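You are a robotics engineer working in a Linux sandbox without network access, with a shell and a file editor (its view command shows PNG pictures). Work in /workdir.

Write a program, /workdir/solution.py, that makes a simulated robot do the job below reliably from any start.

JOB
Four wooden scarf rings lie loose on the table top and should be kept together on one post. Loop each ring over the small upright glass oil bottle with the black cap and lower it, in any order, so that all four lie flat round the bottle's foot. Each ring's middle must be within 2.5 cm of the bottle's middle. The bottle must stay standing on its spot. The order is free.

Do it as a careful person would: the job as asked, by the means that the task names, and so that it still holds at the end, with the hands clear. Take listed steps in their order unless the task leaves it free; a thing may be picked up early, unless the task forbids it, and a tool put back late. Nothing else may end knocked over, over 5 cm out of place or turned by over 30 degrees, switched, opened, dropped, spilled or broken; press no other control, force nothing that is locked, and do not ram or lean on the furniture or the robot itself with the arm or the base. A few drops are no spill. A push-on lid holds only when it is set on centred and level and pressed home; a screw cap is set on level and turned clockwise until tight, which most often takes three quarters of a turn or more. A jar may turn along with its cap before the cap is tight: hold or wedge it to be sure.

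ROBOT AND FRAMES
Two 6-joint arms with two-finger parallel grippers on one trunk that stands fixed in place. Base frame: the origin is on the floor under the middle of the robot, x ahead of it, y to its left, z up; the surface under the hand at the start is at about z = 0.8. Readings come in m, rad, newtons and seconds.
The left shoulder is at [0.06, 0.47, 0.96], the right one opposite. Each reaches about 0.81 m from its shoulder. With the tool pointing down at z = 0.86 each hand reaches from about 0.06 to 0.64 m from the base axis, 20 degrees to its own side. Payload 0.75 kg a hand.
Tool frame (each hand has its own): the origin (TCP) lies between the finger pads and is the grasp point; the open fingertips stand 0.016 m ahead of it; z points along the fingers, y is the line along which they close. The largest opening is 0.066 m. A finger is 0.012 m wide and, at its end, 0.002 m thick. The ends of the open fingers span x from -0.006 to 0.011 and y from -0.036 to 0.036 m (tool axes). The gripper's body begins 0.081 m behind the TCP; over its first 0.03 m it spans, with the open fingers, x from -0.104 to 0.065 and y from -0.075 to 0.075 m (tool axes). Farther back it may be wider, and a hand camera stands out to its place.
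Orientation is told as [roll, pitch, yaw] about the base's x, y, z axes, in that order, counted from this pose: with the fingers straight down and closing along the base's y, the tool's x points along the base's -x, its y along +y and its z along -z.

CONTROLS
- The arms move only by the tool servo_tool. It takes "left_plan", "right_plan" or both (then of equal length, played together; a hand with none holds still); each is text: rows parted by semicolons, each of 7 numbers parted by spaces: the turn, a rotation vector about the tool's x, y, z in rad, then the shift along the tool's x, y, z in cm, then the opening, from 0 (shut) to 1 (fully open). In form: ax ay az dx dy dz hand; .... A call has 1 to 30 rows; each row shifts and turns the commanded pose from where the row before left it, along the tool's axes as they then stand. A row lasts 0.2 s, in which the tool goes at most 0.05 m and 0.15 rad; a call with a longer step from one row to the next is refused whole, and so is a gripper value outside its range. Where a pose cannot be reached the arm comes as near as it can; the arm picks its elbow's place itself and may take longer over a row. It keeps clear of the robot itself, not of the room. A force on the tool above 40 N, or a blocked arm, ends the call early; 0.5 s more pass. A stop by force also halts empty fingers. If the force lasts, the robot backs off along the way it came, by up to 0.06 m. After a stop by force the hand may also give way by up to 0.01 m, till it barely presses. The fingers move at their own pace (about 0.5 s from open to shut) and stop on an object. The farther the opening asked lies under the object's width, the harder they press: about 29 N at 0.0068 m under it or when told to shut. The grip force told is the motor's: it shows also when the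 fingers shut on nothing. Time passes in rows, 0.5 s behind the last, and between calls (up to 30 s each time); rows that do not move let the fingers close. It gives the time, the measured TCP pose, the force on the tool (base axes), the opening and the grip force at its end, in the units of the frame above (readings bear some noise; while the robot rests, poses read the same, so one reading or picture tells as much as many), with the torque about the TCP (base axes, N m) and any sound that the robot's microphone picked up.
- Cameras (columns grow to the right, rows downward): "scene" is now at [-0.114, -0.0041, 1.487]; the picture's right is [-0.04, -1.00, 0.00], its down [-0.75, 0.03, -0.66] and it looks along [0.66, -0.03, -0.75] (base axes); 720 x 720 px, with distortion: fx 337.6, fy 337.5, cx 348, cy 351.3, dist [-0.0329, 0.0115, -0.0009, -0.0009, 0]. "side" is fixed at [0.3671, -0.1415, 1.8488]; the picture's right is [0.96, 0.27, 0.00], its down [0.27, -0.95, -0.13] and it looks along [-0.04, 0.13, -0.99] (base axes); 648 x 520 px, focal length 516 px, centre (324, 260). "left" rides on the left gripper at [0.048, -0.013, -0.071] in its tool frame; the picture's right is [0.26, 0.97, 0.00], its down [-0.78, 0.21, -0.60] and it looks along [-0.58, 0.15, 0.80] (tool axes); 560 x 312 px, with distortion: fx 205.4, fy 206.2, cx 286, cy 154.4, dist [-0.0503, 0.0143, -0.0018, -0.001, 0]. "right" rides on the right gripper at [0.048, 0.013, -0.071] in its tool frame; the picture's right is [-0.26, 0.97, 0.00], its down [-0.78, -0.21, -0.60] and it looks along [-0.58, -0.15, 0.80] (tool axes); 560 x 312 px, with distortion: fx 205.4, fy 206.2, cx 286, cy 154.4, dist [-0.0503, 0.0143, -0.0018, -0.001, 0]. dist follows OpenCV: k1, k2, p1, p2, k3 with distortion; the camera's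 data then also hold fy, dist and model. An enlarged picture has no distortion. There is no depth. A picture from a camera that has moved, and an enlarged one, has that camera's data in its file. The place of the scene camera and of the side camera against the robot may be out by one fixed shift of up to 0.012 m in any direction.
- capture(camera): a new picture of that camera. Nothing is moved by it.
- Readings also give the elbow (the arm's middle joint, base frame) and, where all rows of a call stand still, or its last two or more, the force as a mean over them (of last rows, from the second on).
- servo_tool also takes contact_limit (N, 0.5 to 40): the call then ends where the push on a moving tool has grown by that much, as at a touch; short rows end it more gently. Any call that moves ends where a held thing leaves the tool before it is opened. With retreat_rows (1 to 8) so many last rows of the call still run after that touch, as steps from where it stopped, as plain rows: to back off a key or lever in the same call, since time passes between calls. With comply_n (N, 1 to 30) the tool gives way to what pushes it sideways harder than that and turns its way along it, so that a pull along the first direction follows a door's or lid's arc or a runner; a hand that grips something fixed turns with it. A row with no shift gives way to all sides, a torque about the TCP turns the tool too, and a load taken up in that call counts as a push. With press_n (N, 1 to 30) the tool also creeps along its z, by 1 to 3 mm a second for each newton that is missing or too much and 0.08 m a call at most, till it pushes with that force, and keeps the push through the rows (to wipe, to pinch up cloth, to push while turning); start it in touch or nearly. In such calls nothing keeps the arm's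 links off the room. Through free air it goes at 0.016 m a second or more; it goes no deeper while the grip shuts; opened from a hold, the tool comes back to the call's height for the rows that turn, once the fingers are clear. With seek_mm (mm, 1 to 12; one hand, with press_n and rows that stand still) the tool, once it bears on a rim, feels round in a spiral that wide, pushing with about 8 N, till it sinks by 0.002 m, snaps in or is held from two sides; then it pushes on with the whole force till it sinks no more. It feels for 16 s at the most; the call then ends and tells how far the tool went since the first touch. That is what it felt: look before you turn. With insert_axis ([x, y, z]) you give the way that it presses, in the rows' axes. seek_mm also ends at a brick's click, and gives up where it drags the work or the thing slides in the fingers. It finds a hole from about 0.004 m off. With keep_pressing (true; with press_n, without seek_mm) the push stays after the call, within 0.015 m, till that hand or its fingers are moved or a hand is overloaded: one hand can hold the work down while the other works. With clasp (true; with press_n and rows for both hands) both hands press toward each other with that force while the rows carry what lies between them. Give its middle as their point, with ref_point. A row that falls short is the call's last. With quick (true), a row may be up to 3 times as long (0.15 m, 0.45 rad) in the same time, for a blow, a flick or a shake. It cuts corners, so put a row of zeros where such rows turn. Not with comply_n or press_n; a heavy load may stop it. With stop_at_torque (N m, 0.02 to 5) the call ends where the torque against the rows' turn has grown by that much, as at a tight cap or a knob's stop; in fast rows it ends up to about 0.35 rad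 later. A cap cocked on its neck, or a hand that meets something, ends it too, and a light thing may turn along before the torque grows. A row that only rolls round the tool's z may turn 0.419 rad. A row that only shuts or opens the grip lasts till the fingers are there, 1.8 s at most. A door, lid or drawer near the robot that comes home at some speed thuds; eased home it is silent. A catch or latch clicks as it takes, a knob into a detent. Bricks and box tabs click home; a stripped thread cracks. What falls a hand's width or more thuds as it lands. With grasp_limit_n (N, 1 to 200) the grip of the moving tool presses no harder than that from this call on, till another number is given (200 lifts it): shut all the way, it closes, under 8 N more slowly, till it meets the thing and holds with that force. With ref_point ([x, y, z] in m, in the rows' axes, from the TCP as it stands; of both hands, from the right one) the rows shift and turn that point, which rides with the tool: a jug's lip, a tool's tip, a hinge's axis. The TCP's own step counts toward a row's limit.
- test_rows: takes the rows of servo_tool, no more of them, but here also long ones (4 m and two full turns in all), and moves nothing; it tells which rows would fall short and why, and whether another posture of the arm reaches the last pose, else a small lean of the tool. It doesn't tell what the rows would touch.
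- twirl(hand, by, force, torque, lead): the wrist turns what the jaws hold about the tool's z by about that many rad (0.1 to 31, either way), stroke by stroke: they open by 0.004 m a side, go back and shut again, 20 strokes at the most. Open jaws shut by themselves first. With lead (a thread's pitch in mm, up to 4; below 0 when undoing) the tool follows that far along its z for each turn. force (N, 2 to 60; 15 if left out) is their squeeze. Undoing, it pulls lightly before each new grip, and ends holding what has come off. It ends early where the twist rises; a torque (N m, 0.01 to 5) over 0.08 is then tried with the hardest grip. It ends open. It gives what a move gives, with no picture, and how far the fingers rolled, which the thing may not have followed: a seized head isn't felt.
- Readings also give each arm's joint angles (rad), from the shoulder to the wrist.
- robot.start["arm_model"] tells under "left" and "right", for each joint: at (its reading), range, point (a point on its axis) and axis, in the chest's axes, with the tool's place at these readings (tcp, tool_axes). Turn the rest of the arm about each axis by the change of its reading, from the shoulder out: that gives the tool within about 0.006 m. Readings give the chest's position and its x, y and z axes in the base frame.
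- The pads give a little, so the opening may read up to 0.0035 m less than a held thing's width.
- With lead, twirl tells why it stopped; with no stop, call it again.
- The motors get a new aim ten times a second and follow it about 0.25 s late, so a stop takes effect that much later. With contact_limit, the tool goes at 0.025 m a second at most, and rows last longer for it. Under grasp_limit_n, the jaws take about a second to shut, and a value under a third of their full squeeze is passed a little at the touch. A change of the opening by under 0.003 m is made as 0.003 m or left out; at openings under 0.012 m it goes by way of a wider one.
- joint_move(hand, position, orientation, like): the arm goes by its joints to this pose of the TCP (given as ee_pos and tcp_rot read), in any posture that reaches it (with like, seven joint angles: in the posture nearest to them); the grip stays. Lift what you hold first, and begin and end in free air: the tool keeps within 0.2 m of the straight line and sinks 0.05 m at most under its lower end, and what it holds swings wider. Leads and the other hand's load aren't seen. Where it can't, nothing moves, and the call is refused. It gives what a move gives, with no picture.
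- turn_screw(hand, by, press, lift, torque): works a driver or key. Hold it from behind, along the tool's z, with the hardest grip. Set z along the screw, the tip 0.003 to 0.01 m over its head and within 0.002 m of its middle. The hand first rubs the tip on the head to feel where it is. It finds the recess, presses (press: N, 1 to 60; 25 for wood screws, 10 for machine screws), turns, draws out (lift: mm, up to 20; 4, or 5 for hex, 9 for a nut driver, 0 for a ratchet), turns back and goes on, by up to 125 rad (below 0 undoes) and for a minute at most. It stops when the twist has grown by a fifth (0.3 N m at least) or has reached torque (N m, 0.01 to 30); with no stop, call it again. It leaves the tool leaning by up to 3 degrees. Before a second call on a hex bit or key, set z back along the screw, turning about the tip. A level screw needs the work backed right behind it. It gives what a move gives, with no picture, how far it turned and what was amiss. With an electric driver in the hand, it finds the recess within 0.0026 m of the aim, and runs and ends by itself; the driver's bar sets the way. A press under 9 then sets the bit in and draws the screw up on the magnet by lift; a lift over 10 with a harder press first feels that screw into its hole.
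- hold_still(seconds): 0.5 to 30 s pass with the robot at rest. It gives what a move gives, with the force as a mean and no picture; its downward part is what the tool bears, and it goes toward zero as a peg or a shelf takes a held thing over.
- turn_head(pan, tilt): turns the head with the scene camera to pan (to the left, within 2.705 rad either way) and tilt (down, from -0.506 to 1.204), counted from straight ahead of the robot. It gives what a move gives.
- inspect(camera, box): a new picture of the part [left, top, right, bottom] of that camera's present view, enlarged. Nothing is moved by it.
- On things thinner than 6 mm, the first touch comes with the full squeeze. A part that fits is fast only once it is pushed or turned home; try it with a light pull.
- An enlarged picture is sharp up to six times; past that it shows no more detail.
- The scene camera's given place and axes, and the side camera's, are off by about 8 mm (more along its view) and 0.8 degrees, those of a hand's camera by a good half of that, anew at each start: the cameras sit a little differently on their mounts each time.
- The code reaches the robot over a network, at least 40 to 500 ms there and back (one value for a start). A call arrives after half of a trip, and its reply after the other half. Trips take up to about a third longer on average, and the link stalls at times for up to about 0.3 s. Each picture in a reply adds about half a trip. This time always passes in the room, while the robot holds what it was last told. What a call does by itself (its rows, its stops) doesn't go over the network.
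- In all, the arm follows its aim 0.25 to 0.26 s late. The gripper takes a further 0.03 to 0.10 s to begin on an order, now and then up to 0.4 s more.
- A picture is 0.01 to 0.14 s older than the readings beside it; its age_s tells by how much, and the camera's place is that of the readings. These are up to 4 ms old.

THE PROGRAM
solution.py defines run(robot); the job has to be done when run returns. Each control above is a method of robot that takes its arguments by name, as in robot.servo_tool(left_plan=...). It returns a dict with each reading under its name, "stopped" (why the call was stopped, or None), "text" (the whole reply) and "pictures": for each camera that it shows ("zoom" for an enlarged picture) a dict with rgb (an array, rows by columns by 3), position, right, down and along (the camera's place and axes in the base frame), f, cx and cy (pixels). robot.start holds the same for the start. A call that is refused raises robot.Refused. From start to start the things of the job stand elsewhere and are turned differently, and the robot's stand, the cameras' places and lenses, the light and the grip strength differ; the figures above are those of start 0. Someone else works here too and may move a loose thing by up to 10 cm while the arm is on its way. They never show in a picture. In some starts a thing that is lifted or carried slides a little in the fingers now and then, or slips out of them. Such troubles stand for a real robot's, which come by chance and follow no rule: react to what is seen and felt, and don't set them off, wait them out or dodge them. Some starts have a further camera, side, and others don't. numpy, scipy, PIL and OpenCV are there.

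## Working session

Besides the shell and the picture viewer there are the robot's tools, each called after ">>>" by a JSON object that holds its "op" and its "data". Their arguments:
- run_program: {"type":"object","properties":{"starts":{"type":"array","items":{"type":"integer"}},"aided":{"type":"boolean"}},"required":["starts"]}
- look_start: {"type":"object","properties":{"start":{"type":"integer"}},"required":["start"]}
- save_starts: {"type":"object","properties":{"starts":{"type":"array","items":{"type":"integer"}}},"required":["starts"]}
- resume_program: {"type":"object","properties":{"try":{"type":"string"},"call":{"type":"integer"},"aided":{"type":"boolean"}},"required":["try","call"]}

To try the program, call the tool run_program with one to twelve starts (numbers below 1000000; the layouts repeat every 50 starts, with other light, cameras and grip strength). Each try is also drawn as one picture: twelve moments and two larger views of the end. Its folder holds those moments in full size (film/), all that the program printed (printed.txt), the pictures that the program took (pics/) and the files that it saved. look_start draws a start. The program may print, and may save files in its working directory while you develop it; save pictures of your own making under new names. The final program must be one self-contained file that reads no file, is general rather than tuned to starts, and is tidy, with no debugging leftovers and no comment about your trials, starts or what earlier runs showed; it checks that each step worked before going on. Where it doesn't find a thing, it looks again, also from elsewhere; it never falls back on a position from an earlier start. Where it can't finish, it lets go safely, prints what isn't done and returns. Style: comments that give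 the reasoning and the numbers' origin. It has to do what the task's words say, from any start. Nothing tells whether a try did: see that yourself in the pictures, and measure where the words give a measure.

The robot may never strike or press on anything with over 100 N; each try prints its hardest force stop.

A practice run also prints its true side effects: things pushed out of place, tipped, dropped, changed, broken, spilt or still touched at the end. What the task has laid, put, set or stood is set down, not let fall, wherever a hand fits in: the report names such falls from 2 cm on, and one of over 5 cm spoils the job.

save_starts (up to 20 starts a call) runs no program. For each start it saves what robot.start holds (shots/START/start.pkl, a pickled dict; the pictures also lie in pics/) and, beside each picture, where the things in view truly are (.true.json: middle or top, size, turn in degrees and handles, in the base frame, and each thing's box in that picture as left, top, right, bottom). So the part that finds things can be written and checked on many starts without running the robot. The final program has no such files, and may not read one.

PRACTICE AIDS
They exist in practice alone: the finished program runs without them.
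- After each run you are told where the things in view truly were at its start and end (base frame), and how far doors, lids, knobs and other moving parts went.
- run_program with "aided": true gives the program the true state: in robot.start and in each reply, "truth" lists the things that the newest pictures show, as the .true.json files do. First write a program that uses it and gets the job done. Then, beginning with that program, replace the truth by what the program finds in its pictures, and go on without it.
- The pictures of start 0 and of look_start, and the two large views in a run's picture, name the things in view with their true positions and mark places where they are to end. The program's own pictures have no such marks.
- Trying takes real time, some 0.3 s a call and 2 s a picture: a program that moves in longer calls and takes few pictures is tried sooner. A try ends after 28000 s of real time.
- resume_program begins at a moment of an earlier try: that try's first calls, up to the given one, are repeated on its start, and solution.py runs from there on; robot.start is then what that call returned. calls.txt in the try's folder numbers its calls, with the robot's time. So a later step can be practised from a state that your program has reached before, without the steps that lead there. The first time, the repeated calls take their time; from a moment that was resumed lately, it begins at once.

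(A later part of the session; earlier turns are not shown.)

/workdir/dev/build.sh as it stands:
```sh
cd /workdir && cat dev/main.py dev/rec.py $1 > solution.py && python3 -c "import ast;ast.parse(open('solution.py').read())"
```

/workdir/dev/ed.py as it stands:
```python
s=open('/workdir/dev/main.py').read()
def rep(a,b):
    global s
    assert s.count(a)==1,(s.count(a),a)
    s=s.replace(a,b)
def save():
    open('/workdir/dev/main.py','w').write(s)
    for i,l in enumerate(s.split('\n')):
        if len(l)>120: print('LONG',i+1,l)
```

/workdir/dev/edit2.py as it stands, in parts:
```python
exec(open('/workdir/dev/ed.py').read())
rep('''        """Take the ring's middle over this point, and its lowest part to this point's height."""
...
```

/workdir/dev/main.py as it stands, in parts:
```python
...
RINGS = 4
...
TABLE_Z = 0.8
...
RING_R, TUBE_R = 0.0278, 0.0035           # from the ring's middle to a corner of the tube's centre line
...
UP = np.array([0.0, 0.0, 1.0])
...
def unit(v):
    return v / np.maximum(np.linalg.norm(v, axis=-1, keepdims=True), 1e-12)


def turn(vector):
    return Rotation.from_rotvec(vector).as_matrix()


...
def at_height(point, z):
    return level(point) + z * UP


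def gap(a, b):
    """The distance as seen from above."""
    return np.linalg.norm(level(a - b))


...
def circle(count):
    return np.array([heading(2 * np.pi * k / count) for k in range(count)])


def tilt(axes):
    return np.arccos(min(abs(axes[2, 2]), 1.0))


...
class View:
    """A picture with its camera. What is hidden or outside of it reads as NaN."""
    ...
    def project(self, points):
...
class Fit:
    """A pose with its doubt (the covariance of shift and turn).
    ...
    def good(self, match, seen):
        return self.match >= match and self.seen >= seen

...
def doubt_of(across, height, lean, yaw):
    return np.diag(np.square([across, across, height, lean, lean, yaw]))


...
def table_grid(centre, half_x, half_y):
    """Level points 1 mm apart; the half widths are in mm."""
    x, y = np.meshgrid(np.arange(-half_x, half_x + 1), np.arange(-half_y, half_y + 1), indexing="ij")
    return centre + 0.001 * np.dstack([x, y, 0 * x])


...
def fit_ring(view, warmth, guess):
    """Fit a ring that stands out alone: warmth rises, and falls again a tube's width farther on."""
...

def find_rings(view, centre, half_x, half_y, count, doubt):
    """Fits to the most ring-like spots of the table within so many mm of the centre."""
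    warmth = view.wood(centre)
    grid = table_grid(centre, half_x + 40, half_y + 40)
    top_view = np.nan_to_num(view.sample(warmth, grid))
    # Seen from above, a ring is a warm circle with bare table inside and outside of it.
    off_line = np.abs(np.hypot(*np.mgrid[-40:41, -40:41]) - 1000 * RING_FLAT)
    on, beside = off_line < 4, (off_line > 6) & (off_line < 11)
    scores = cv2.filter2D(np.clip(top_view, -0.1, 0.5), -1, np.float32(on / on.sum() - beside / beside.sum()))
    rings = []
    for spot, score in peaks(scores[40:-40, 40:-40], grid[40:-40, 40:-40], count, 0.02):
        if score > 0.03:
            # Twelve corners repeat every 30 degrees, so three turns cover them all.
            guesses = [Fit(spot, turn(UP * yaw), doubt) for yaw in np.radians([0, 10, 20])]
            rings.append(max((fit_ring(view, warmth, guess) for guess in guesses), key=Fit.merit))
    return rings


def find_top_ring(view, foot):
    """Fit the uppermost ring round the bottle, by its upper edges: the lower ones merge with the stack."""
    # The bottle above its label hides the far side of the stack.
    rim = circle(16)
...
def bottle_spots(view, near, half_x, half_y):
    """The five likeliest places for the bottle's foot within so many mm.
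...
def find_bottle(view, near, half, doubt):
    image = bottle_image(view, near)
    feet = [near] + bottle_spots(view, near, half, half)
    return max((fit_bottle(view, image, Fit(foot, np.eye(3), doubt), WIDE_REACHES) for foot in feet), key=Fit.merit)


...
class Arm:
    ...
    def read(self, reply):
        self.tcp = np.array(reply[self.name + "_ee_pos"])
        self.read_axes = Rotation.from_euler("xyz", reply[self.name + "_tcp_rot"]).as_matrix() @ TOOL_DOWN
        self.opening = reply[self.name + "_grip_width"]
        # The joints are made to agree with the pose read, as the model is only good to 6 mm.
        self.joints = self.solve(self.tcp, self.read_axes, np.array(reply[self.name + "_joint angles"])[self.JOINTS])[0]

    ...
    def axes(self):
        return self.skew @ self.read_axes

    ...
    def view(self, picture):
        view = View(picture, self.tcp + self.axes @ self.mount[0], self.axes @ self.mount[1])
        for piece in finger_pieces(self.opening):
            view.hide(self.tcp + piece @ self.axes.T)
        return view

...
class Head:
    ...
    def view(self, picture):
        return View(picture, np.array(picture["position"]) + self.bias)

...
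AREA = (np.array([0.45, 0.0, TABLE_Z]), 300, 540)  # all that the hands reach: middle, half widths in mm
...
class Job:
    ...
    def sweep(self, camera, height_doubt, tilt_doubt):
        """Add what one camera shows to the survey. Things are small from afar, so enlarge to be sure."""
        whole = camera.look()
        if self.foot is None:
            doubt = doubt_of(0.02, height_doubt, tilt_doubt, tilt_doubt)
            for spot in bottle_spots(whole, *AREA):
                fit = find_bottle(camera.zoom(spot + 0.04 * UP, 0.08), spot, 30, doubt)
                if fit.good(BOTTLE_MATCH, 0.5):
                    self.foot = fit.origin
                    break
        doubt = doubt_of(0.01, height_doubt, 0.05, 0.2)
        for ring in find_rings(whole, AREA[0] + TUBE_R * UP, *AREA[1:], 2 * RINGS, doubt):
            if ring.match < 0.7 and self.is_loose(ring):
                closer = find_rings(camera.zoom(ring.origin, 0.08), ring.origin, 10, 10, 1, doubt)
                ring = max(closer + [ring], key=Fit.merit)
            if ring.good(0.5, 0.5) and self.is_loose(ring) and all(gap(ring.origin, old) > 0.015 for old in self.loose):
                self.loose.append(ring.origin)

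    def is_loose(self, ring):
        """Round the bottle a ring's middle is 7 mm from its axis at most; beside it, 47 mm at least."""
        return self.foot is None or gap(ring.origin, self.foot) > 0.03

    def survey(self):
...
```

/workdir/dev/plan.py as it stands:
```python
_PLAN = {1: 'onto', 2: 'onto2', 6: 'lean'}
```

>>> {"op": "run_program", "data": {"starts": [38,39,52], "aided": true}}

```text
start 38: the program ran to its end; ended at 370 s after 348 calls; force stops 0; side effects: none; picture: runs/027_start38/film.png
truly, at the start (base frame, m): wooden scarf ring middle [0.364, 0.194, 0.803], turned -102.0 degrees; sorting table top [0.805, 0.375, 0.8], turned -90.0 degrees; wooden scarf ring middle [0.493, -0.152, 0.803], turned -130.0 degrees; wooden scarf ring middle [0.288, -0.129, 0.803], turned 81.0 degrees; wooden scarf ring middle [0.257, 0.155, 0.803], turned -175.0 degrees; lid middle [0.475, -0.03, 0.874], turned -90.0 degrees; oil dropper bottle middle [0.475, -0.03, 0.84], turned -90.0 degrees; right table drawer middle [0.388, -0.162, 0.676], slid to 0.0 (shut 0.0, open 0.3); middle table drawer middle [0.389, 0.375, 0.676], slid to 0.0 (shut 0.0, open 0.3)
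truly, at the end (base frame, m): wooden scarf ring middle [0.476, -0.029, 0.81], turned -98.0 degrees; sorting table top [0.805, 0.375, 0.8], turned -90.0 degrees; wooden scarf ring middle [0.447, -0.064, 0.815], turned -118.0 degrees; wooden scarf ring middle [0.479, -0.03, 0.817], turned 54.0 degrees; wooden scarf ring middle [0.478, -0.03, 0.803], turned -159.0 degrees; middle table drawer middle [0.389, 0.375, 0.676], slid to 0.0 (shut 0.0, open 0.3); square scarf middle [0.718, 0.59, 0.814], its own corners [[0.471, 0.833, 0.814], [0.477, 0.352, 0.814], [0.963, 0.343, 0.815], [0.965, 0.838, 0.814]], 97% lying open; pressing mat middle [0.717, 0.59, 0.806], turned -90.0 degrees
truly, parts that move: right table drawer slides from 0 (shut) to 300 (open) mm: 0 at the start, 0 to 0 on the way, 0 at the end; middle table drawer slides from 0 (shut) to 300 (open) mm: 0 at the start, 0 to 0 on the way, 0 at the end
INJECTED onto [([0.364, 0.194, 0.803], 0), ([0.493, -0.152, 0.803], 0), ([0.288, -0.129, 0.803], 0), ([0.332, 0.218, 0.808], 9), ([0.475, -0.03, 0.84], 0)]
Starting afresh: the ring slipped out of the fingers
INJECTED onto2 [([0.364, 0.194, 0.803], 0), ([0.493, -0.152, 0.803], 0), ([0.483, -0.16, 0.81], 13), ([0.332, 0.218, 0.808], 9), ([0.475, -0.03, 0.84], 0)]
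Starting afresh: the ring slipped out of the fingers
Starting afresh: the fingers did not shut on the ring
Starting afresh: the fingers did not shut on the ring
Starting afresh: the ring is not where it was seen
INJECTED lean [([0.476, -0.029, 0.81], 0), ([0.447, -0.064, 0.815], 25), ([0.479, -0.03, 0.817], 0), ([0.478, -0.03, 0.803], 0), ([0.475, -0.03, 0.84], 0)]
Starting afresh: the ring slipped out of the fingers
END [([0.476, -0.029, 0.81], 0), ([0.447, -0.064, 0.815], 25), ([0.479, -0.03, 0.817], 0), ([0.478, -0.03, 0.803], 0)]
Not done: only 3 rings are seen round the bottle, and no other on the table.

start 39: the program ran to its end; ended at 388 s after 361 calls; force stops 0; side effects: none; picture: runs/027_start39/film.png
truly, at the start (base frame, m): wooden scarf ring middle [0.443, 0.169, 0.803], turned 132.0 degrees; sorting table top [0.805, 0.475, 0.8], turned -90.0 degrees; wooden scarf ring middle [0.405, -0.274, 0.803], turned 51.0 degrees; wooden scarf ring middle [0.409, -0.116, 0.803], turned -166.0 degrees; wooden scarf ring middle [0.316, 0.31, 0.803], turned -144.0 degrees; lid middle [0.475, 0.07, 0.874], turned -90.0 degrees; oil dropper bottle middle [0.475, 0.07, 0.84], turned -90.0 degrees
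truly, at the end (base frame, m): wooden scarf ring middle [0.474, 0.07, 0.81], turned 116.0 degrees; sorting table top [0.805, 0.475, 0.8], turned -90.0 degrees; wooden scarf ring middle [0.478, 0.069, 0.817], turned 90.0 degrees; wooden scarf ring middle [0.449, 0.035, 0.815], turned 96.0 degrees; wooden scarf ring middle [0.477, 0.068, 0.803], turned -154.0 degrees
INJECTED onto [([0.443, 0.169, 0.803], 0), ([0.405, -0.274, 0.803], 0), ([0.409, -0.116, 0.803], 0), ([0.419, 0.187, 0.808], 10), ([0.475, 0.07, 0.84], 0)]
Starting afresh: the ring slipped out of the fingers
INJECTED onto2 [([0.443, 0.169, 0.803], 0), ([0.398, -0.122, 0.81], 13), ([0.409, -0.116, 0.803], 0), ([0.419, 0.187, 0.808], 10), ([0.475, 0.07, 0.84], 0)]
Starting afresh: the ring slipped out of the fingers
Starting afresh: the ring is not where it was seen
Starting afresh: the ring is not where it was seen
Starting afresh: the fingers did not shut on the ring
INJECTED lean [([0.474, 0.07, 0.81], 0), ([0.478, 0.069, 0.817], 0), ([0.449, 0.035, 0.815], 25), ([0.477, 0.068, 0.803], 0), ([0.475, 0.07, 0.84], 0)]
Starting afresh: the ring slipped out of the fingers
END [([0.474, 0.07, 0.81], 0), ([0.478, 0.069, 0.817], 0), ([0.449, 0.035, 0.815], 25), ([0.477, 0.068, 0.803], 0)]
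Not done: only 3 rings are seen round the bottle, and no other on the table.

start 52: the program ran to its end; ended at 470 s after 471 calls; force stops 0; side effects: none; picture: runs/027_start52/film.png
truly, at the start (base frame, m): wooden scarf ring middle [0.47, 0.246, 0.803], turned -91.0 degrees; sorting table top [0.805, 0.425, 0.8], turned -90.0 degrees; wooden scarf ring middle [0.456, -0.101, 0.803], turned 161.0 degrees; wooden scarf ring middle [0.247, -0.006, 0.803], turned -22.0 degrees; wooden scarf ring middle [0.34, 0.215, 0.803], turned -114.0 degrees; lid middle [0.475, 0.02, 0.874], turned -90.0 degrees; oil dropper bottle middle [0.475, 0.02, 0.84], turned -90.0 degrees
truly, at the end (base frame, m): wooden scarf ring middle [0.475, 0.021, 0.81], turned -124.0 degrees; sorting table top [0.805, 0.425, 0.8], turned -90.0 degrees; wooden scarf ring middle [0.478, 0.019, 0.824], turned 146.0 degrees; wooden scarf ring middle [0.477, 0.02, 0.817], turned -28.0 degrees; wooden scarf ring middle [0.476, 0.018, 0.803], turned -127.0 degrees; square scarf middle [0.718, 0.64, 0.814], its own corners [[0.471, 0.883, 0.814], [0.477, 0.402, 0.814], [0.963, 0.393, 0.815], [0.965, 0.888, 0.814]], 97% lying open; pressing mat middle [0.717, 0.64, 0.806], turned -90.0 degrees
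truly, parts that move: right table drawer slides from 0 (shut) to 300 (open) mm: 0 at the start, 0 to 0 on the way, 0 at the end
INJECTED onto [([0.47, 0.246, 0.803], 0), ([0.456, -0.101, 0.803], 0), ([0.247, -0.006, 0.803], 0), ([0.439, 0.262, 0.808], 9), ([0.475, 0.02, 0.84], 0)]
Starting afresh: the ring slipped out of the fingers
INJECTED onto2 [([0.47, 0.246, 0.803], 0), ([0.456, -0.101, 0.803], 0), ([0.446, -0.112, 0.81], 13), ([0.439, 0.262, 0.808], 9), ([0.475, 0.02, 0.84], 0)]
Starting afresh: the ring slipped out of the fingers
Starting afresh: the fingers do not come to rest over the ring
Starting afresh: the ring is not where it was seen
Starting afresh: the fingers did not shut on the ring
Starting afresh: the ring is not where it was seen
Starting afresh: the fingers did not shut on the ring
Starting afresh: the ring is not where it was seen
INJECTED lean [([0.475, 0.021, 0.81], 0), ([0.445, -0.016, 0.814], 24), ([0.476, 0.021, 0.817], 0), ([0.476, 0.018, 0.803], 0), ([0.475, 0.02, 0.84], 0)]
Starting afresh: the ring slipped out of the fingers
Starting afresh: the ring hangs askew in the fingers
END [([0.475, 0.021, 0.81], 0), ([0.478, 0.019, 0.824], 0), ([0.477, 0.02, 0.817], 0), ([0.476, 0.018, 0.803], 0)]
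Done: the four rings lie flat round the foot of the standing bottle.
```

```bash
cd /workdir; cat > dev/edit3.py <<'E'
exec(open('/workdir/dev/ed.py').read())
rep('''            guesses = [Fit(spot, turn(UP * yaw), doubt) for yaw in np.radians([0, 10, 20])]
            rings.append(max((fit_ring(view, warmth, guess) for guess in guesses), key=Fit.merit))
    return rings
''','''            guesses = [Fit(spot, turn(UP * yaw), doubt) for yaw in np.radians([0, 10, 20])]
            ring = max((fit_ring(view, warmth, guess) for guess in guesses), key=Fit.merit)
            if 0.1 < ring.match < 0.8:
                guesses = leaning_rings(view, spot, doubt)
                ring = max([ring] + [fit_ring(view, warmth, guess) for guess in guesses], key=Fit.merit)
            rings.append(ring)
    return rings
''')
rep('''def find_rings(view, centre''','''def leaning_rings(view, spot, doubt):
    """Guesses for a ring seen at this spot that has one side up: on another ring, or on the stack."""
    for lean in np.radians([12, 24]):
        centre = spot + (view.eye - spot) * RING_R * np.sin(lean) / (view.eye - spot)[2]
        for hinge in circle(8):
            yield Fit(centre, turn(lean * hinge), doubt)


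def find_rings(view, centre''')
save()
E
python3 dev/edit3.py; cat > dev/h8.py <<'E'
exec(open('/workdir/dev/dbg.py').read())
import time
for run in ('027_start38','027_start39'):
    L=pickle.load(open(f'/workdir/runs/{run}/log.pkl','rb'))['log']
    Z=[l for l in L if l['kind']=='call' and l['name']=='inspect' and l['kw']['camera']=='scene']
    W=[l for l in L if l['kind']=='call' and l['name']=='capture' and l['kw']['camera']=='scene']
    end=[t for t in W[-1]['r']['truth'] if 'ring' in t['name']]; c=np.array(max(end,key=lambda t:t['tilt'])['centre'])
    print(run,c)
    for l in W[-4:-1]:
        v=View(l['r']['pictures']['scene']); t=time.time()
        rs=find_rings(v,AREA[0]+TUBE_R*UP,*AREA[1:],8,doubt_of(.01,.001,.05,.2))
        print('  whole',[(r.origin.round(3).tolist(),round(np.degrees(tilt(r.axes))),round(r.match,2)) for r in rs if gap(r.origin,c)<0.08],round(time.time()-t,2))
    for l in Z[-30:]:
        v=View(l['r']['pictures']['zoom']); p=v.project(c); h,w=v.hidden.shape
        if 0.25<p[0]/w<0.75 and 0.25<p[1]/h<0.75:
            rs=find_rings(v,at_height(c,0.8035),25,25,1,doubt_of(.01,.001,.05,.2))
            print('  zoom',[(r.origin.round(3).tolist(),round(np.degrees(tilt(r.axes))),round(r.match,2)) for r in rs])
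E
python3 dev/h8.py; grep -E "rings|survey" runs/027_start38/full.txt | tail -32 | cut -c1-170
```

```text
027_start38 [ 0.447 -0.064  0.815]
  whole [([0.44, -0.062, 0.815], 25, np.float64(0.57)), ([0.474, -0.028, 0.815], 24, np.float64(0.31)), ([0.425, -0.015, 0.809], 12, np.float64(0.16)), ([0.506, -0.079, 0.804], 0, np.float64(0.07)), ([0.448, 0.016, 0.803], 0, np.float64(0.07))] 0.52
  whole [([0.441, -0.065, 0.815], 24, np.float64(0.65)), ([0.474, -0.031, 0.815], 23, np.float64(0.38)), ([0.428, -0.016, 0.815], 24, np.float64(0.16)), ([0.485, -0.081, 0.815], 23, np.float64(0.13))] 0.5
  whole [([0.441, -0.06, 0.815], 24, np.float64(0.58)), ([0.48, -0.026, 0.804], 1, np.float64(0.29)), ([0.427, -0.014, 0.815], 24, np.float64(0.17)), ([0.506, -0.075, 0.804], 0, np.float64(0.08))] 0.47
  zoom [([0.425, -0.048, 0.803], 0, np.float64(0.1))]
  zoom [([0.421, -0.043, 0.803], 0, np.float64(0.09))]
  zoom [([0.459, -0.08, 0.809], 12, np.float64(0.13))]
  zoom [([0.45, -0.068, 0.815], 24, np.float64(0.12))]
  zoom [([0.45, -0.076, 0.815], 24, np.float64(0.13))]
  zoom [([0.442, -0.069, 0.803], 0, np.float64(0.08))]
  zoom [([0.44, -0.062, 0.815], 25, np.float64(0.8))]
  zoom [([0.44, -0.062, 0.815], 25, np.float64(0.8))]
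  zoom [([0.441, -0.065, 0.815], 25, np.float64(0.81))]
  zoom [([0.441, -0.065, 0.815], 25, np.float64(0.81))]
  zoom [([0.441, -0.06, 0.815], 25, np.float64(0.83))]
027_start39 [0.449 0.035 0.815]
  whole [([0.472, 0.062, 0.815], 24, np.float64(0.14)), ([0.454, 0.034, 0.804], 0, np.float64(0.0))] 0.41
  whole [([0.473, 0.059, 0.809], 12, np.float64(0.16)), ([0.448, 0.027, 0.804], 0, np.float64(0.02))] 0.42
  whole [([0.48, 0.069, 0.815], 24, np.float64(0.18)), ([0.456, 0.036, 0.804], 1, np.float64(0.0))] 0.42
  zoom [([0.477, 0.066, 0.81], 7, np.float64(0.49))]
  zoom [([0.442, 0.03, 0.815], 25, np.float64(0.89))]
  zoom [([0.442, 0.03, 0.815], 25, np.float64(0.85))]
  zoom [([0.439, 0.025, 0.815], 25, np.float64(0.87))]
  zoom [([0.447, 0.034, 0.815], 26, np.float64(0.86))]
  rings [ 0.4564 -0.0606  0.8036] t3 m0.25 s1.00
  rings [ 0.4387 -0.0112  0.8035] t0 m0.19 s1.00
  rings [ 0.5129 -0.0766  0.8036] t1 m0.12 s1.00
  rings [0.4584 0.0168 0.8034] t0 m0.12 s1.00
  rings [0.5065 0.0253 0.8035] t0 m0.10 s1.00
  rings [ 0.4548 -0.0638  0.8035] t3 m0.22 s1.00; [ 0.4837 -0.0303  0.8035] t2 m0.26 s1.00; [ 0.431  -0.0186  0.8035] t0 m0.13 s1.00; [0.506  0.0195 0.8035] t0 m0.08 s1.0
  rings [ 0.4575 -0.0635  0.8036] t3 m0.26 s1.00
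  rings [ 0.4388 -0.0149  0.8035] t2 m0.19 s1.00
  rings [0.5092 0.021  0.8036] t0 m0.10 s1.00
  rings [ 0.513  -0.082   0.8036] t0 m0.13 s1.00
  rings [0.4614 0.0147 0.8035] t1 m0.13 s1.00
  rings [0.4827 0.0228 0.8035] t0 m0.10 s1.00
  rings [ 0.452  -0.0572  0.8035] t2 m0.24 s1.00; [ 0.4851 -0.0238  0.8035] t1 m0.28 s1.00; [ 0.4333 -0.0108  0.8035] t0 m0.14 s1.00; [ 0.5116 -0.0728  0.8035] t0 m0.08 s
  rings [ 0.4551 -0.058   0.8035] t3 m0.20 s1.00
  rings [ 0.4389 -0.0082  0.8035] t0 m0.19 s1.00
  rings [ 0.5121 -0.0766  0.8035] t0 m0.13 s1.00
  rings [0.5059 0.029  0.8035] t0 m0.08 s1.00
  rings [0.4592 0.0198 0.8035] t0 m0.10 s1.00
  rings [ 0.6163 -0.5433  0.8035] t1 m0.29 s1.00
  rings [ 0.7509 -0.5331  0.8035] t5 m0.28 s1.00
  rings [0.511  0.399  0.8035] t0 m0.00 s1.00
  rings [0.5121 0.3994 0.8023] t1 m0.19 s1.00
  rings [ 0.458  -0.057   0.8055] t3 m0.42 s1.00; [ 0.4914 -0.0232  0.8059] t2 m0.34 s0.81; [ 0.4409 -0.0049  0.8034] t0 m0.36 s0.38; [ 0.65   -0.54    0.8035] t0 m0.00 s
  rings [ 0.4569 -0.0575  0.808 ] t4 m0.42 s1.00
  rings [ 0.4448 -0.0038  0.804 ] t0 m0.32 s0.50
  rings [ 0.6493 -0.5451  0.8041] t1 m0.18 s1.00
  rings [ 0.5577 -0.5394  0.8041] t4 m0.26 s1.00
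  rings [ 0.5178 -0.0729  0.8034] t0 m0.15 s1.00
  rings [0.453  0.0119 0.8034] t0 m0.35 s0.35
  rings [ 0.5016 -0.0959  0.8018] t0 m0.10 s1.00
  survey [ 0.4761 -0.0262  0.8004] [] stacked 3 [ 1.8 -1.4  0. ] 0.3
Not done: only 3 rings are seen round the bottle, and no other on the table.
```

```bash
cd /workdir; cat > dev/edit4.py <<'E'
exec(open('/workdir/dev/ed.py').read())
rep("if 0.1 < ring.match < 0.8:","if ring.match < 0.8:")
rep("grid = table_grid(centre, half_x + 40, half_y + 40)","grid = table_grid(at_height(centre, TABLE_Z + TUBE_R), half_x + 40, half_y + 40)")
rep("find_rings(whole, AREA[0] + TUBE_R * UP, *AREA[1:], 2 * RINGS, doubt)","find_rings(whole, *AREA, 2 * RINGS, doubt)")
rep("ring.origin, 10, 10, 1, doubt)","ring.origin, 15, 15, 1, doubt)")
save()
E
python3 dev/edit4.py; cat > dev/h9.py <<'E'
exec(open('/workdir/dev/dbg.py').read())
import glob,os
from multiprocessing import Pool
def one(run):
    L=pickle.load(open(f'{run}/log.pkl','rb'))['log']
    Z=[l for l in L if l['kind']=='call' and l['name']=='inspect' and l['kw']['camera']=='scene']
    W=[l for l in L if l['kind']=='call' and l['name']=='capture' and l['kw']['camera']=='scene']
    if not W: return None
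    v=View(W[-1]['r']['pictures']['scene'])
    sp=bottle_spots(v,*AREA); foot=None
    for l in Z[::-1]:
        z=View(l['r']['pictures']['zoom'])
        for s in sp:
            p=z.project(s+0.04*UP); h,w=z.hidden.shape
            if 0.4<p[0]/w<0.6 and 0.4<p[1]/h<0.6:
                f=find_bottle(z,s,30,doubt_of(.02,.001,.01,.01))
                if f.good(.5,.5): foot=f.origin; break
        if foot is not None: break
    if foot is None: return run,None
    d=doubt_of(.01,.001,.05,.2); rs=find_rings(v,*AREA,8,d); out=[]
    for r in rs:
        if gap(r.origin,foot)>0.03:
            out.append(r.match)
            if gap(r.origin,foot)<0.07:
                out+=[q.match for q in find_rings(z,r.origin,15,15,1,d) if gap(q.origin,foot)>0.03]
    near=[(round(gap(q.origin,foot)*1000),round(q.match,2)) for q in find_rings(z,foot,40,40,4,d)]
    return run,round(max(out,default=0),2),near
runs=[d for d in sorted(glob.glob('/workdir/runs/01[5-9]*')+glob.glob('/workdir/runs/02[01]*')) if os.path.exists(d+'/log.pkl')]
for o in Pool(2).map(one,runs): print(str(o).replace('np.float64',''))
E
python3 dev/h9.py
```

```text
('/workdir/runs/015_start21', 0, [(14, (0.48)), (6, (0.31)), (47, (0.17)), (48, (0.14))])
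('/workdir/runs/015_start22', (0.19), [(12, (0.51)), (10, (0.39)), (40, (0.14)), (42, (0.19))])
('/workdir/runs/015_start23', (0.14), [(9, (0.43)), (12, (0.49)), (43, (0.15)), (40, (0.17))])
('/workdir/runs/015_start24', (0.14), [(18, (0.49)), (3, (0.36)), (38, (0.14)), (36, (0.15))])
('/workdir/runs/015_start25', (0.11), [(16, (0.54)), (4, (0.36)), (40, (0.16)), (47, (0.13))])
('/workdir/runs/015_start26', (0.04), [(19, (0.51)), (9, (0.43)), (40, (0.16)), (43, (0.16))])
('/workdir/runs/015_start27', (0.12), [(21, (0.5)), (3, (0.36)), (43, (0.14)), (35, (0.16))])
('/workdir/runs/015_start28', (0.12), [(11, (0.46)), (4, (0.41)), (51, (0.15)), (37, (0.15))])
('/workdir/runs/015_start29', (0.11), [(14, (0.54)), (10, (0.39)), (29, (0.29)), (45, (0.13))])
('/workdir/runs/015_start30', (0.13), [(14, (0.49)), (10, (0.39)), (48, (0.18)), (40, (0.16))])
('/workdir/runs/015_start31', (0.04), [(19, (0.45)), (9, (0.41)), (40, (0.15)), (37, (0.17))])
('/workdir/runs/015_start32', (0.11), [(11, (0.51)), (7, (0.34)), (49, (0.19)), (52, (0.14))])
('/workdir/runs/016_start33', (0.12), [(16, (0.47)), (4, (0.32)), (32, (0.2)), (45, (0.14))])
('/workdir/runs/016_start34', (0.08), [(17, (0.57)), (10, (0.41)), (37, (0.13)), (44, (0.14))])
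('/workdir/runs/016_start35', (0.12), [(13, (0.5)), (1, (0.39)), (42, (0.15)), (52, (0.19))])
('/workdir/runs/019_start34', (0.02), [(15, (0.61)), (13, (0.4)), (38, (0.13)), (49, (0.14))])
('/workdir/runs/019_start51', (0.16), [(6, (0.38)), (13, (0.51)), (34, (0.18)), (37, (0.23))])
('/workdir/runs/019_start59', (0.0), [(14, (0.6)), (8, (0.41)), (52, (0.16)), (53, (0.11))])
('/workdir/runs/019_start62', (0.2), [(19, (0.49)), (6, (0.37)), (35, (0.17)), (39, (0.15))])
('/workdir/runs/019_start73', (0.1), [(17, (0.47)), (10, (0.42)), (48, (0.19)), (46, (0.13))])
('/workdir/runs/019_start79', (0.15), [(3, (0.42)), (19, (0.53)), (30, (0.28)), (37, (0.21))])
('/workdir/runs/020_start36', (0.15), [(18, (0.46)), (3, (0.42)), (28, (0.19)), (49, (0.13))])
('/workdir/runs/020_start37', (0.16), [(18, (0.54)), (10, (0.38)), (29, (0.3)), (29, (0.32))])
('/workdir/runs/021_start38', (0.19), [(9, (0.46)), (9, (0.41)), (38, (0.14)), (40, (0.17))])
('/workdir/runs/021_start39', (0.13), [(17, (0.48)), (9, (0.4)), (46, (0.17)), (44, (0.16))])
('/workdir/runs/021_start52', (0.0), [(13, (0.5)), (8, (0.33)), (30, (0.16)), (49, (0.12))])
```

```bash
cd /workdir; cat > dev/edit5.py <<'E'
exec(open('/workdir/dev/ed.py').read())
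rep('''        """Round the bottle a ring's middle is 7 mm from its axis at most; beside it, 47 mm at least."""
        return self.foot is None or gap(ring.origin, self.foot) > 0.03
''','''        """The stack can pass for one ring 2 cm off the bottle's axis; a ring beside it is over 4 cm off."""
        return self.foot is None or gap(ring.origin, self.foot) > 0.035
''')
save()
E
python3 dev/edit5.py; echo "_PLAN = {2: 'beside', 3: 'onto2', 5: 'offcap', 7: 'lean'}" > dev/plan.py; sh dev/build.sh "dev/inj_drop.py dev/plan.py"
```

```text
(no output)
```

>>> {"op": "run_program", "data": {"starts": [38,39,53], "aided": true}}

```text
start 38: the program ran to its end; ended at 188 s after 167 calls; force stops 0; side effects: none; picture: runs/028_start38/film.png
truly, at the start (base frame, m): wooden scarf ring middle [0.364, 0.194, 0.803], turned -102.0 degrees; sorting table top [0.805, 0.375, 0.8], turned -90.0 degrees; wooden scarf ring middle [0.493, -0.152, 0.803], turned -130.0 degrees; wooden scarf ring middle [0.288, -0.129, 0.803], turned 81.0 degrees; wooden scarf ring middle [0.257, 0.155, 0.803], turned -175.0 degrees; lid middle [0.475, -0.03, 0.874], turned -90.0 degrees; oil dropper bottle middle [0.475, -0.03, 0.84], turned -90.0 degrees; right table drawer middle [0.388, -0.162, 0.676], slid to 0.0 (shut 0.0, open 0.3); middle table drawer middle [0.389, 0.375, 0.676], slid to 0.0 (shut 0.0, open 0.3)
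truly, at the end (base frame, m): wooden scarf ring middle [0.476, -0.031, 0.81], turned -98.0 degrees; sorting table top [0.805, 0.375, 0.8], turned -90.0 degrees; wooden scarf ring middle [0.493, -0.152, 0.803], turned -130.0 degrees; wooden scarf ring middle [0.483, -0.162, 0.81], turned 48.0 degrees; wooden scarf ring middle [0.476, -0.032, 0.803], turned -159.0 degrees; middle table drawer middle [0.389, 0.375, 0.676], slid to 0.0 (shut 0.0, open 0.3); square scarf middle [0.718, 0.59, 0.814], its own corners [[0.471, 0.833, 0.814], [0.477, 0.352, 0.814], [0.963, 0.343, 0.815], [0.965, 0.838, 0.814]], 97% lying open; pressing mat middle [0.717, 0.59, 0.806], turned -90.0 degrees
truly, parts that move: right table drawer slides from 0 (shut) to 300 (open) mm: 0 at the start, 0 to 0 on the way, 0 at the end; middle table drawer slides from 0 (shut) to 300 (open) mm: 0 at the start, 0 to 0 on the way, 0 at the end
INJECTED beside [([0.436, 0.018, 0.803], 0), ([0.493, -0.152, 0.803], 0), ([0.288, -0.129, 0.803], 0), ([0.476, -0.032, 0.803], 0), ([0.476, -0.031, 0.84], 0)]
Starting afresh: the ring slipped out of the fingers
INJECTED onto2 [([0.436, 0.018, 0.803], 0), ([0.493, -0.152, 0.803], 0), ([0.483, -0.162, 0.81], 13), ([0.476, -0.032, 0.803], 0), ([0.476, -0.031, 0.84], 0)]
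Starting afresh: the ring slipped out of the fingers
END [([0.476, -0.031, 0.81], 0), ([0.493, -0.152, 0.803], 0), ([0.483, -0.162, 0.81], 13), ([0.476, -0.032, 0.803], 0)]
Not done: 1 of the rings still lie loose.

start 39: the program ran to its end; ended at 508 s after 441 calls; force stops 0; side effects: none; picture: runs/028_start39/film.png
truly, at the start (base frame, m): wooden scarf ring middle [0.443, 0.169, 0.803], turned 132.0 degrees; sorting table top [0.805, 0.475, 0.8], turned -90.0 degrees; wooden scarf ring middle [0.405, -0.274, 0.803], turned 51.0 degrees; wooden scarf ring middle [0.409, -0.116, 0.803], turned -166.0 degrees; wooden scarf ring middle [0.316, 0.31, 0.803], turned -144.0 degrees; lid middle [0.475, 0.07, 0.874], turned -90.0 degrees; oil dropper bottle middle [0.475, 0.07, 0.84], turned -90.0 degrees
truly, at the end (base frame, m): wooden scarf ring middle [0.481, 0.073, 0.817], turned 0.0 degrees; sorting table top [0.805, 0.475, 0.8], turned -90.0 degrees; wooden scarf ring middle [0.479, 0.075, 0.81], turned 180.0 degrees; wooden scarf ring middle [0.474, 0.068, 0.824], turned 3.0 degrees; wooden scarf ring middle [0.477, 0.072, 0.803], turned -153.0 degrees
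INJECTED beside [([0.443, 0.169, 0.803], 0), ([0.437, 0.03, 0.807], 8), ([0.409, -0.116, 0.803], 0), ([0.474, 0.069, 0.803], 0), ([0.475, 0.07, 0.84], 0)]
Starting afresh: the ring slipped out of the fingers
INJECTED onto2 [([0.422, 0.038, 0.812], 18), ([0.437, 0.03, 0.807], 8), ([0.409, -0.116, 0.803], 0), ([0.474, 0.069, 0.803], 0), ([0.475, 0.07, 0.84], 0)]
Starting afresh: the ring slipped out of the fingers
Starting afresh: the ring is not where it was seen
INJECTED offcap [([0.432, 0.143, 0.803], 180), ([0.432, 0.025, 0.803], 0), ([0.478, 0.074, 0.81], 0), ([0.474, 0.069, 0.803], 0), ([0.476, 0.071, 0.84], 0)]
Starting afresh: the ring slipped out of the fingers
INJECTED lean [([0.479, 0.073, 0.817], 180), ([0.448, 0.034, 0.814], 23), ([0.479, 0.075, 0.81], 0), ([0.477, 0.072, 0.803], 0), ([0.476, 0.071, 0.84], 0)]
Starting afresh: the ring slipped out of the fingers
Starting afresh: the ring hangs askew in the fingers
Starting afresh: the ring is not where it was seen
Starting afresh: the ring is not where it was seen
Starting afresh: the ring is not where it was seen
Starting afresh: the ring is not where it was seen
Starting afresh: the ring is not where it was seen
Starting afresh: the ring is not where it was seen
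END [([0.481, 0.073, 0.817], 180), ([0.479, 0.075, 0.81], 0), ([0.474, 0.068, 0.824], 2), ([0.477, 0.072, 0.803], 0)]
Not done: 1 of the rings still lie loose.

start 53: the program ran to its end; ended at 415 s after 329 calls; force stops 0; side effects: none; picture: runs/028_start53/film.png
truly, at the start (base frame, m): wooden scarf ring middle [0.4, 0.282, 0.803], turned 56.0 degrees; sorting table top [0.805, 0.475, 0.8], turned -90.0 degrees; wooden scarf ring middle [0.409, -0.088, 0.803], turned -128.0 degrees; wooden scarf ring middle [0.236, 0.029, 0.803], turned 55.0 degrees; wooden scarf ring middle [0.274, 0.139, 0.803], turned -95.0 degrees; lid middle [0.475, 0.07, 0.874], turned -90.0 degrees; oil dropper bottle middle [0.475, 0.07, 0.84], turned -90.0 degrees; right table drawer middle [0.388, -0.062, 0.676], slid to 0.0 (shut 0.0, open 0.3)
truly, at the end (base frame, m): wooden scarf ring middle [0.477, 0.07, 0.803], turned 27.0 degrees; sorting table top [0.805, 0.475, 0.8], turned -90.0 degrees; wooden scarf ring middle [0.476, 0.07, 0.81], turned -63.0 degrees; wooden scarf ring middle [0.478, 0.067, 0.817], turned 2.0 degrees; wooden scarf ring middle [0.477, 0.064, 0.824], turned -111.0 degrees; middle table drawer middle [0.388, 0.475, 0.676], slid to 0.0 (shut 0.0, open 0.3)
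truly, parts that move: right table drawer slides from 0 (shut) to 300 (open) mm: 0 at the start, 0 to 0 on the way, 0 at the end; middle table drawer slides from 0 (shut) to 300 (open) mm: 0 at the start, 0 to 0 on the way, 0 at the end
INJECTED beside [([0.476, 0.07, 0.803], 0), ([0.409, -0.088, 0.803], 0), ([0.236, 0.029, 0.803], 0), ([0.43, 0.115, 0.803], 0), ([0.475, 0.07, 0.84], 0)]
Starting afresh: the ring slipped out of the fingers
INJECTED onto2 [([0.476, 0.07, 0.803], 0), ([0.23, 0.023, 0.81], 5), ([0.236, 0.029, 0.803], 0), ([0.43, 0.115, 0.803], 0), ([0.475, 0.07, 0.84], 0)]
Starting afresh: the ring slipped out of the fingers
INJECTED offcap [([0.476, 0.07, 0.803], 0), ([0.476, 0.07, 0.81], 0), ([0.414, 0.131, 0.809], 169), ([0.43, 0.115, 0.803], 0), ([0.475, 0.07, 0.84], 0)]
Starting afresh: the ring slipped out of the fingers
INJECTED lean [([0.477, 0.07, 0.803], 0), ([0.476, 0.07, 0.81], 0), ([0.478, 0.068, 0.818], 179), ([0.444, 0.1, 0.815], 24), ([0.476, 0.069, 0.84], 0)]
Starting afresh: the ring slipped out of the fingers
Starting afresh: the ring hangs askew in the fingers
END [([0.477, 0.07, 0.803], 0), ([0.476, 0.07, 0.81], 0), ([0.478, 0.067, 0.817], 180), ([0.477, 0.064, 0.824], 0)]
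Done: the four rings lie flat round the foot of the standing bottle.
```

```bash
cd /workdir; tail -22 runs/028_start38/full.txt | cut -c1-330; echo; tail -32 runs/028_start39/full.txt | cut -c1-330
```

```text
  rings [ 0.4209 -0.0592  0.8147] t24 m0.13 s1.00
  rings [ 0.4256 -0.0209  0.8093] t12 m0.13 s1.00
  rings [0.4289 0.0022 0.8092] t12 m0.14 s1.00
  rings [ 0.4789 -0.0303  0.8034] t1 m0.55 s1.00; [ 0.4856 -0.1581  0.8092] t6 m0.44 s1.00; [0.4943 0.0201 0.8093] t12 m0.08 s1.00; [0.4545 0.0163 0.8148] t24 m0.09 s1.00; [ 0.4836 -0.109   0.8148] t24 m0.08 s1.00; [ 0.4808 -0.0811  0.8093] t12 m0.10 s1.00; [ 0.433  -0.0598  0.8093] t12 m0.10 s1.00; [0.4393 0.0059 0.8035] t0 m0.
  rings [ 0.4935 -0.1515  0.8038] t2 m0.47 s1.00
  rings [0.4992 0.0186 0.8149] t24 m0.11 s1.00
  rings [0.4378 0.0022 0.8149] t24 m0.14 s1.00
  rings [ 0.4897 -0.1098  0.8149] t23 m0.12 s1.00
  rings [ 0.4823 -0.0748  0.8148] t24 m0.10 s1.00
  rings [ 0.4317 -0.0645  0.8093] t12 m0.11 s1.00
  rings [0.4381 0.0009 0.8035] t0 m0.13 s1.00
  rings [ 0.4801 -0.0246  0.8034] t3 m0.55 s1.00; [ 0.4915 -0.1529  0.8035] t2 m0.43 s1.00; [0.4765 0.0242 0.8148] t24 m0.10 s1.00; [0.4432 0.0179 0.8147] t25 m0.09 s1.00; [ 0.4884 -0.0748  0.8148] t24 m0.08 s1.00; [ 0.617  -0.54    0.8035] t0 m0.00 s1.00; [ 0.736  -0.54    0.8035] t0 m0.00 s1.00; [ 0.4229 -0.0218  0.8148] t24 m
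  rings [ 0.4936 -0.1463  0.8037] t2 m0.47 s1.00
  rings [0.4829 0.0209 0.8148] t24 m0.13 s1.00
  rings [ 0.413  -0.0045  0.8147] t24 m0.13 s1.00
  rings [ 0.48   -0.0781  0.8147] t24 m0.10 s1.00
  rings [ 0.6108 -0.5421  0.8092] t9 m0.30 s1.00
  rings [ 0.7339 -0.5198  0.8148] t38 m0.52 s1.00
  rings [ 0.4307 -0.0162  0.8149] t24 m0.12 s1.00
  survey [ 0.4771 -0.0267  0.8004] [[0.734, -0.52, 0.815]] stacked 2 [-1.3  0.7  0. ] 0.4
END [([0.476, -0.031, 0.81], 0), ([0.493, -0.152, 0.803], 0), ([0.483, -0.162, 0.81], 13), ([0.476, -0.032, 0.803], 0)]
Not done: 1 of the rings still lie loose.

    view 80
  rings [ 0.7412 -0.4395  0.8231] t23 m0.13 s1.00
Starting afresh: the ring is not where it was seen
    489.7 right to [ 0.38 -0.47  1.03] err [-1.7 -1.  -0.1] [ 0.3 -0.6 -0.4] q [-0.   -0.33  1.99 -0.02  1.2   1.55] F [13.4, 0.7, 4.2] w 0.0179 
  found [0.4783 0.073  0.8003] 0.9 0.91 [ 0.6  0.2 -0. ]
  rings [0.4758 0.0727 0.8148] t24 m0.06 s1.00; [ 0.602  -0.442   0.8035] t0 m0.00 s1.00; [ 0.717  -0.442   0.8035] t0 m0.00 s1.00; [ 0.683  -0.442   0.8035] t0 m0.00 s1.00; [ 0.525  -0.442   0.8035] t0 m0.00 s1.00; [ 0.644  -0.442   0.8035] t0 m0.00 s1.00; [0.5045 0.1258 0.8035] t0 m0.08 s1.00; [ 0.505  -0.441   0.8035] t0 m0.0
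  rings [ 0.5892 -0.4356  0.8092] t15 m0.33 s1.00
  rings [ 0.7158 -0.4408  0.8148] t39 m0.71 s1.00
  rings [ 0.685  -0.4417  0.8094] t11 m0.32 s1.00
  rings [ 0.5075 -0.4338  0.8148] t17 m0.40 s1.00
  rings [ 0.6377 -0.4296  0.8148] t26 m0.33 s1.00
  rings [0.4989 0.124  0.8148] t24 m0.13 s1.00
  rings [ 0.5073 -0.4338  0.8149] t17 m0.36 s1.00
  survey [0.4783 0.073  0.8003] [[0.716, -0.441, 0.815]] stacked 4 [-2.5 -2.6  0. ] 4.8
 == ring [ 0.716 -0.441  0.815] right True -15
    498.4 right to [ 0.6899 -0.4339  0.918 ] err [ 1.1  3.6 -4.3] [0.  0.5 0.6] q [ 0.1   0.97  0.46 -0.12  1.46  1.88] F [-34.6, -3.9, -5.4] w 0.0179 
    view 81
  rings [ 0.752  -0.4354  0.8117] t24 m0.07 s0.90; [ 0.7448 -0.4435  0.8158] t12 m0.08 s1.00
Starting afresh: the ring is not where it was seen
    502.6 right to [ 0.38 -0.47  1.03] err [-2.2 -0.5  0.8] [-0.3 -0.5 -0.6] q [ 0.01 -0.33  1.98 -0.04  1.21  1.56] F [12.9, 1.5, 3.4] w 0.0179 
  found [0.4783 0.073  0.8002] 0.89 0.91 [ 0.6  0.2 -0. ]
  rings [0.4789 0.071  0.8148] t24 m0.05 s1.00; [ 0.603  -0.442   0.8035] t0 m0.00 s1.00; [ 0.5262 -0.4467  0.8035] t0 m0.00 s1.00; [ 0.723  -0.442   0.8035] t0 m0.00 s1.00; [ 0.643  -0.442   0.8035] t0 m0.00 s1.00; [ 0.682  -0.442   0.8035] t0 m0.00 s1.00; [ 0.504  -0.441   0.8035] t0 m0.00 s1.00; [0.4942 0.1215 0.8148] t24 m0.
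  rings [ 0.5969 -0.4238  0.8148] t32 m0.37 s1.00
  rings [ 0.5074 -0.4334  0.8148] t18 m0.33 s1.00
  rings [ 0.7158 -0.441   0.8148] t39 m0.71 s1.00
  rings [ 0.6429 -0.4374  0.8149] t18 m0.32 s1.00
  rings [ 0.683  -0.438   0.8093] t9 m0.31 s1.00
  rings [ 0.499  -0.4403  0.8093] t13 m0.28 s1.00
  rings [0.5019 0.126  0.8093] t12 m0.13 s1.00
  survey [0.4783 0.073  0.8002] [[0.716, -0.441, 0.815]] stacked 4 [-2.5 -2.6  0. ] 4.8
END [([0.481, 0.073, 0.817], 180), ([0.479, 0.075, 0.81], 0), ([0.474, 0.068, 0.824], 2), ([0.477, 0.072, 0.803], 0)]
Not done: 1 of the rings still lie loose.
```

```bash
cd /workdir; cat > dev/edit6.py <<'E'
exec(open('/workdir/dev/ed.py').read())
rep('''                guesses = leaning_rings(view, spot, doubt)
                ring = max([ring] + [fit_ring(view, warmth, guess) for guess in guesses], key=Fit.merit)
''','''                fits = [fit_ring(view, warmth, guess) for guess in leaning_rings(view, spot, doubt)]
                # Seen under 20 degrees from edge on, a ring is a mere streak, like the table's edge.
                fits = [fit for fit in fits if fit.axes[:, 2] @ unit(view.eye - fit.origin) > np.sin(np.radians(20))]
                ring = max([ring] + fits, key=Fit.merit)
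''')
save()
E
python3 dev/edit6.py; cat > dev/h10.py <<'E'
exec(open('/workdir/dev/dbg.py').read())
import glob,os
from multiprocessing import Pool
def one(run):
    L=pickle.load(open(f'{run}/log.pkl','rb'))['log']; out=[]; truth=None; seen=set()
    for l in L:
        if l['kind']!='call' or l['kw'].get('camera')!='scene': continue
        if l['name']=='capture': truth=[np.array(t['centre']) for t in l['r'].get('truth',[]) if 'ring' in t['name']]; continue
        key=(tuple(np.array(l['kw']['box'])//6),len(truth),tuple(np.round(np.sum(truth,0),2)))
        if key in seen: continue
        seen.add(key)
        z=View(l['r']['pictures']['zoom']); h,w=z.hidden.shape
        d=z.axes@np.r_[(np.array([w,h])/2-z.centre)/z.focal,1]; c=z.eye+d*(0.8035-z.eye[2])/d[2]
        for q in find_rings(z,c,15,15,1,doubt_of(.01,.001,.05,.2)):
            out.append((min(gap(q.origin,t) for t in truth),q.match,q.seen,np.degrees(tilt(q.axes)),*q.origin[:2]))
    return out
runs=[d for d in sorted(glob.glob('/workdir/runs/02[678]*')) if os.path.exists(d+'/log.pkl')]
A=np.array(sum(Pool(2).map(one,runs),[])); F=A[(A[:,0]>0.035)&(A[:,2]>0.5)]; T=A[A[:,0]<0.025]
print(len(A),len(F)); print(F[np.argsort(-F[:,1])[:12]].round(2)); print(T[np.argsort(T[:,1])[:40]].round(2))
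E
time python3 dev/h10.py
```

```text
495 374
[[ 0.47  0.44  1.    9.17  0.68 -0.51]
 [ 0.47  0.43  1.   12.05  0.68 -0.51]
 [ 0.47  0.43  1.   11.97  0.68 -0.51]
 [ 0.47  0.43  1.   10.6   0.68 -0.51]
 [ 0.47  0.42  1.   10.69  0.68 -0.51]
 [ 0.47  0.42  1.   10.63  0.68 -0.51]
 [ 0.36  0.42  1.   10.79  0.72 -0.45]
 [ 0.56  0.41  1.   11.06  0.72 -0.45]
 [ 0.47  0.41  1.    8.91  0.68 -0.51]
 [ 0.55  0.41  1.   11.18  0.68 -0.51]
 [ 0.58  0.41  1.   10.59  0.72 -0.45]
 [ 0.57  0.4   1.   10.3   0.68 -0.51]]
[[ 0.    0.34  1.    8.43  0.48 -0.03]
 [ 0.    0.4   1.    9.75  0.48  0.07]
 [ 0.01  0.41  1.    2.56  0.48  0.07]
 [ 0.01  0.45  1.    2.64  0.48  0.01]
 [ 0.01  0.46  1.    2.13  0.49 -0.15]
 [ 0.01  0.46  1.    2.08  0.49 -0.15]
 [ 0.01  0.46  1.    1.69  0.49  0.07]
 [ 0.01  0.47  1.    2.16  0.49 -0.15]
 [ 0.01  0.47  1.   18.7   0.47 -0.16]
 [ 0.01  0.47  1.    1.6   0.49 -0.15]
 [ 0.01  0.48  1.   20.06  0.47 -0.16]
 [ 0.01  0.48  1.   20.64  0.47 -0.16]
 [ 0.01  0.48  1.   20.31  0.47 -0.16]
 [ 0.01  0.48  1.   20.32  0.47 -0.16]
 [ 0.01  0.48  1.    3.02  0.49  0.01]
 [ 0.    0.5   1.    1.4   0.4  -0.12]
 [ 0.01  0.51  1.    2.33  0.48  0.07]
 [ 0.01  0.51  1.    3.72  0.49  0.07]
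 [ 0.01  0.51  1.   19.52  0.38 -0.13]
 [ 0.    0.52  1.    0.72  0.4  -0.12]
 [ 0.01  0.53  1.   19.69  0.38 -0.13]
 [ 0.01  0.54  1.    8.24  0.43  0.02]
 [ 0.01  0.54  1.    2.07  0.49  0.07]
 [ 0.01  0.57  1.    2.7   0.49  0.07]
 [ 0.    0.57  1.    0.67  0.45 -0.11]
 [ 0.    0.57  1.    0.6   0.45 -0.11]
 [ 0.    0.59  1.    0.5   0.45 -0.11]
 [ 0.    0.59  1.    0.64  0.45 -0.11]
 [ 0.    0.6   1.    0.32  0.45 -0.11]
 [ 0.01  0.63  1.    0.85  0.43  0.02]
 [ 0.02  0.68  1.    9.39  0.44 -0.11]
 [ 0.01  0.73  1.    0.9   0.39 -0.12]
 [ 0.01  0.77  1.   24.13  0.44  0.03]
 [ 0.01  0.77  1.   12.99  0.48 -0.16]
 [ 0.    0.78  1.    0.49  0.43  0.12]
 [ 0.01  0.8   1.   24.66  0.44 -0.06]
 [ 0.01  0.8   1.    1.28  0.44  0.16]
 [ 0.01  0.8   1.    1.26  0.44  0.16]
 [ 0.    0.8   1.   12.51  0.49 -0.16]
 [ 0.01  0.81  1.    1.81  0.36  0.2 ]]
real	0m23.948s
user	0m40.137s
sys	0m2.906s
```

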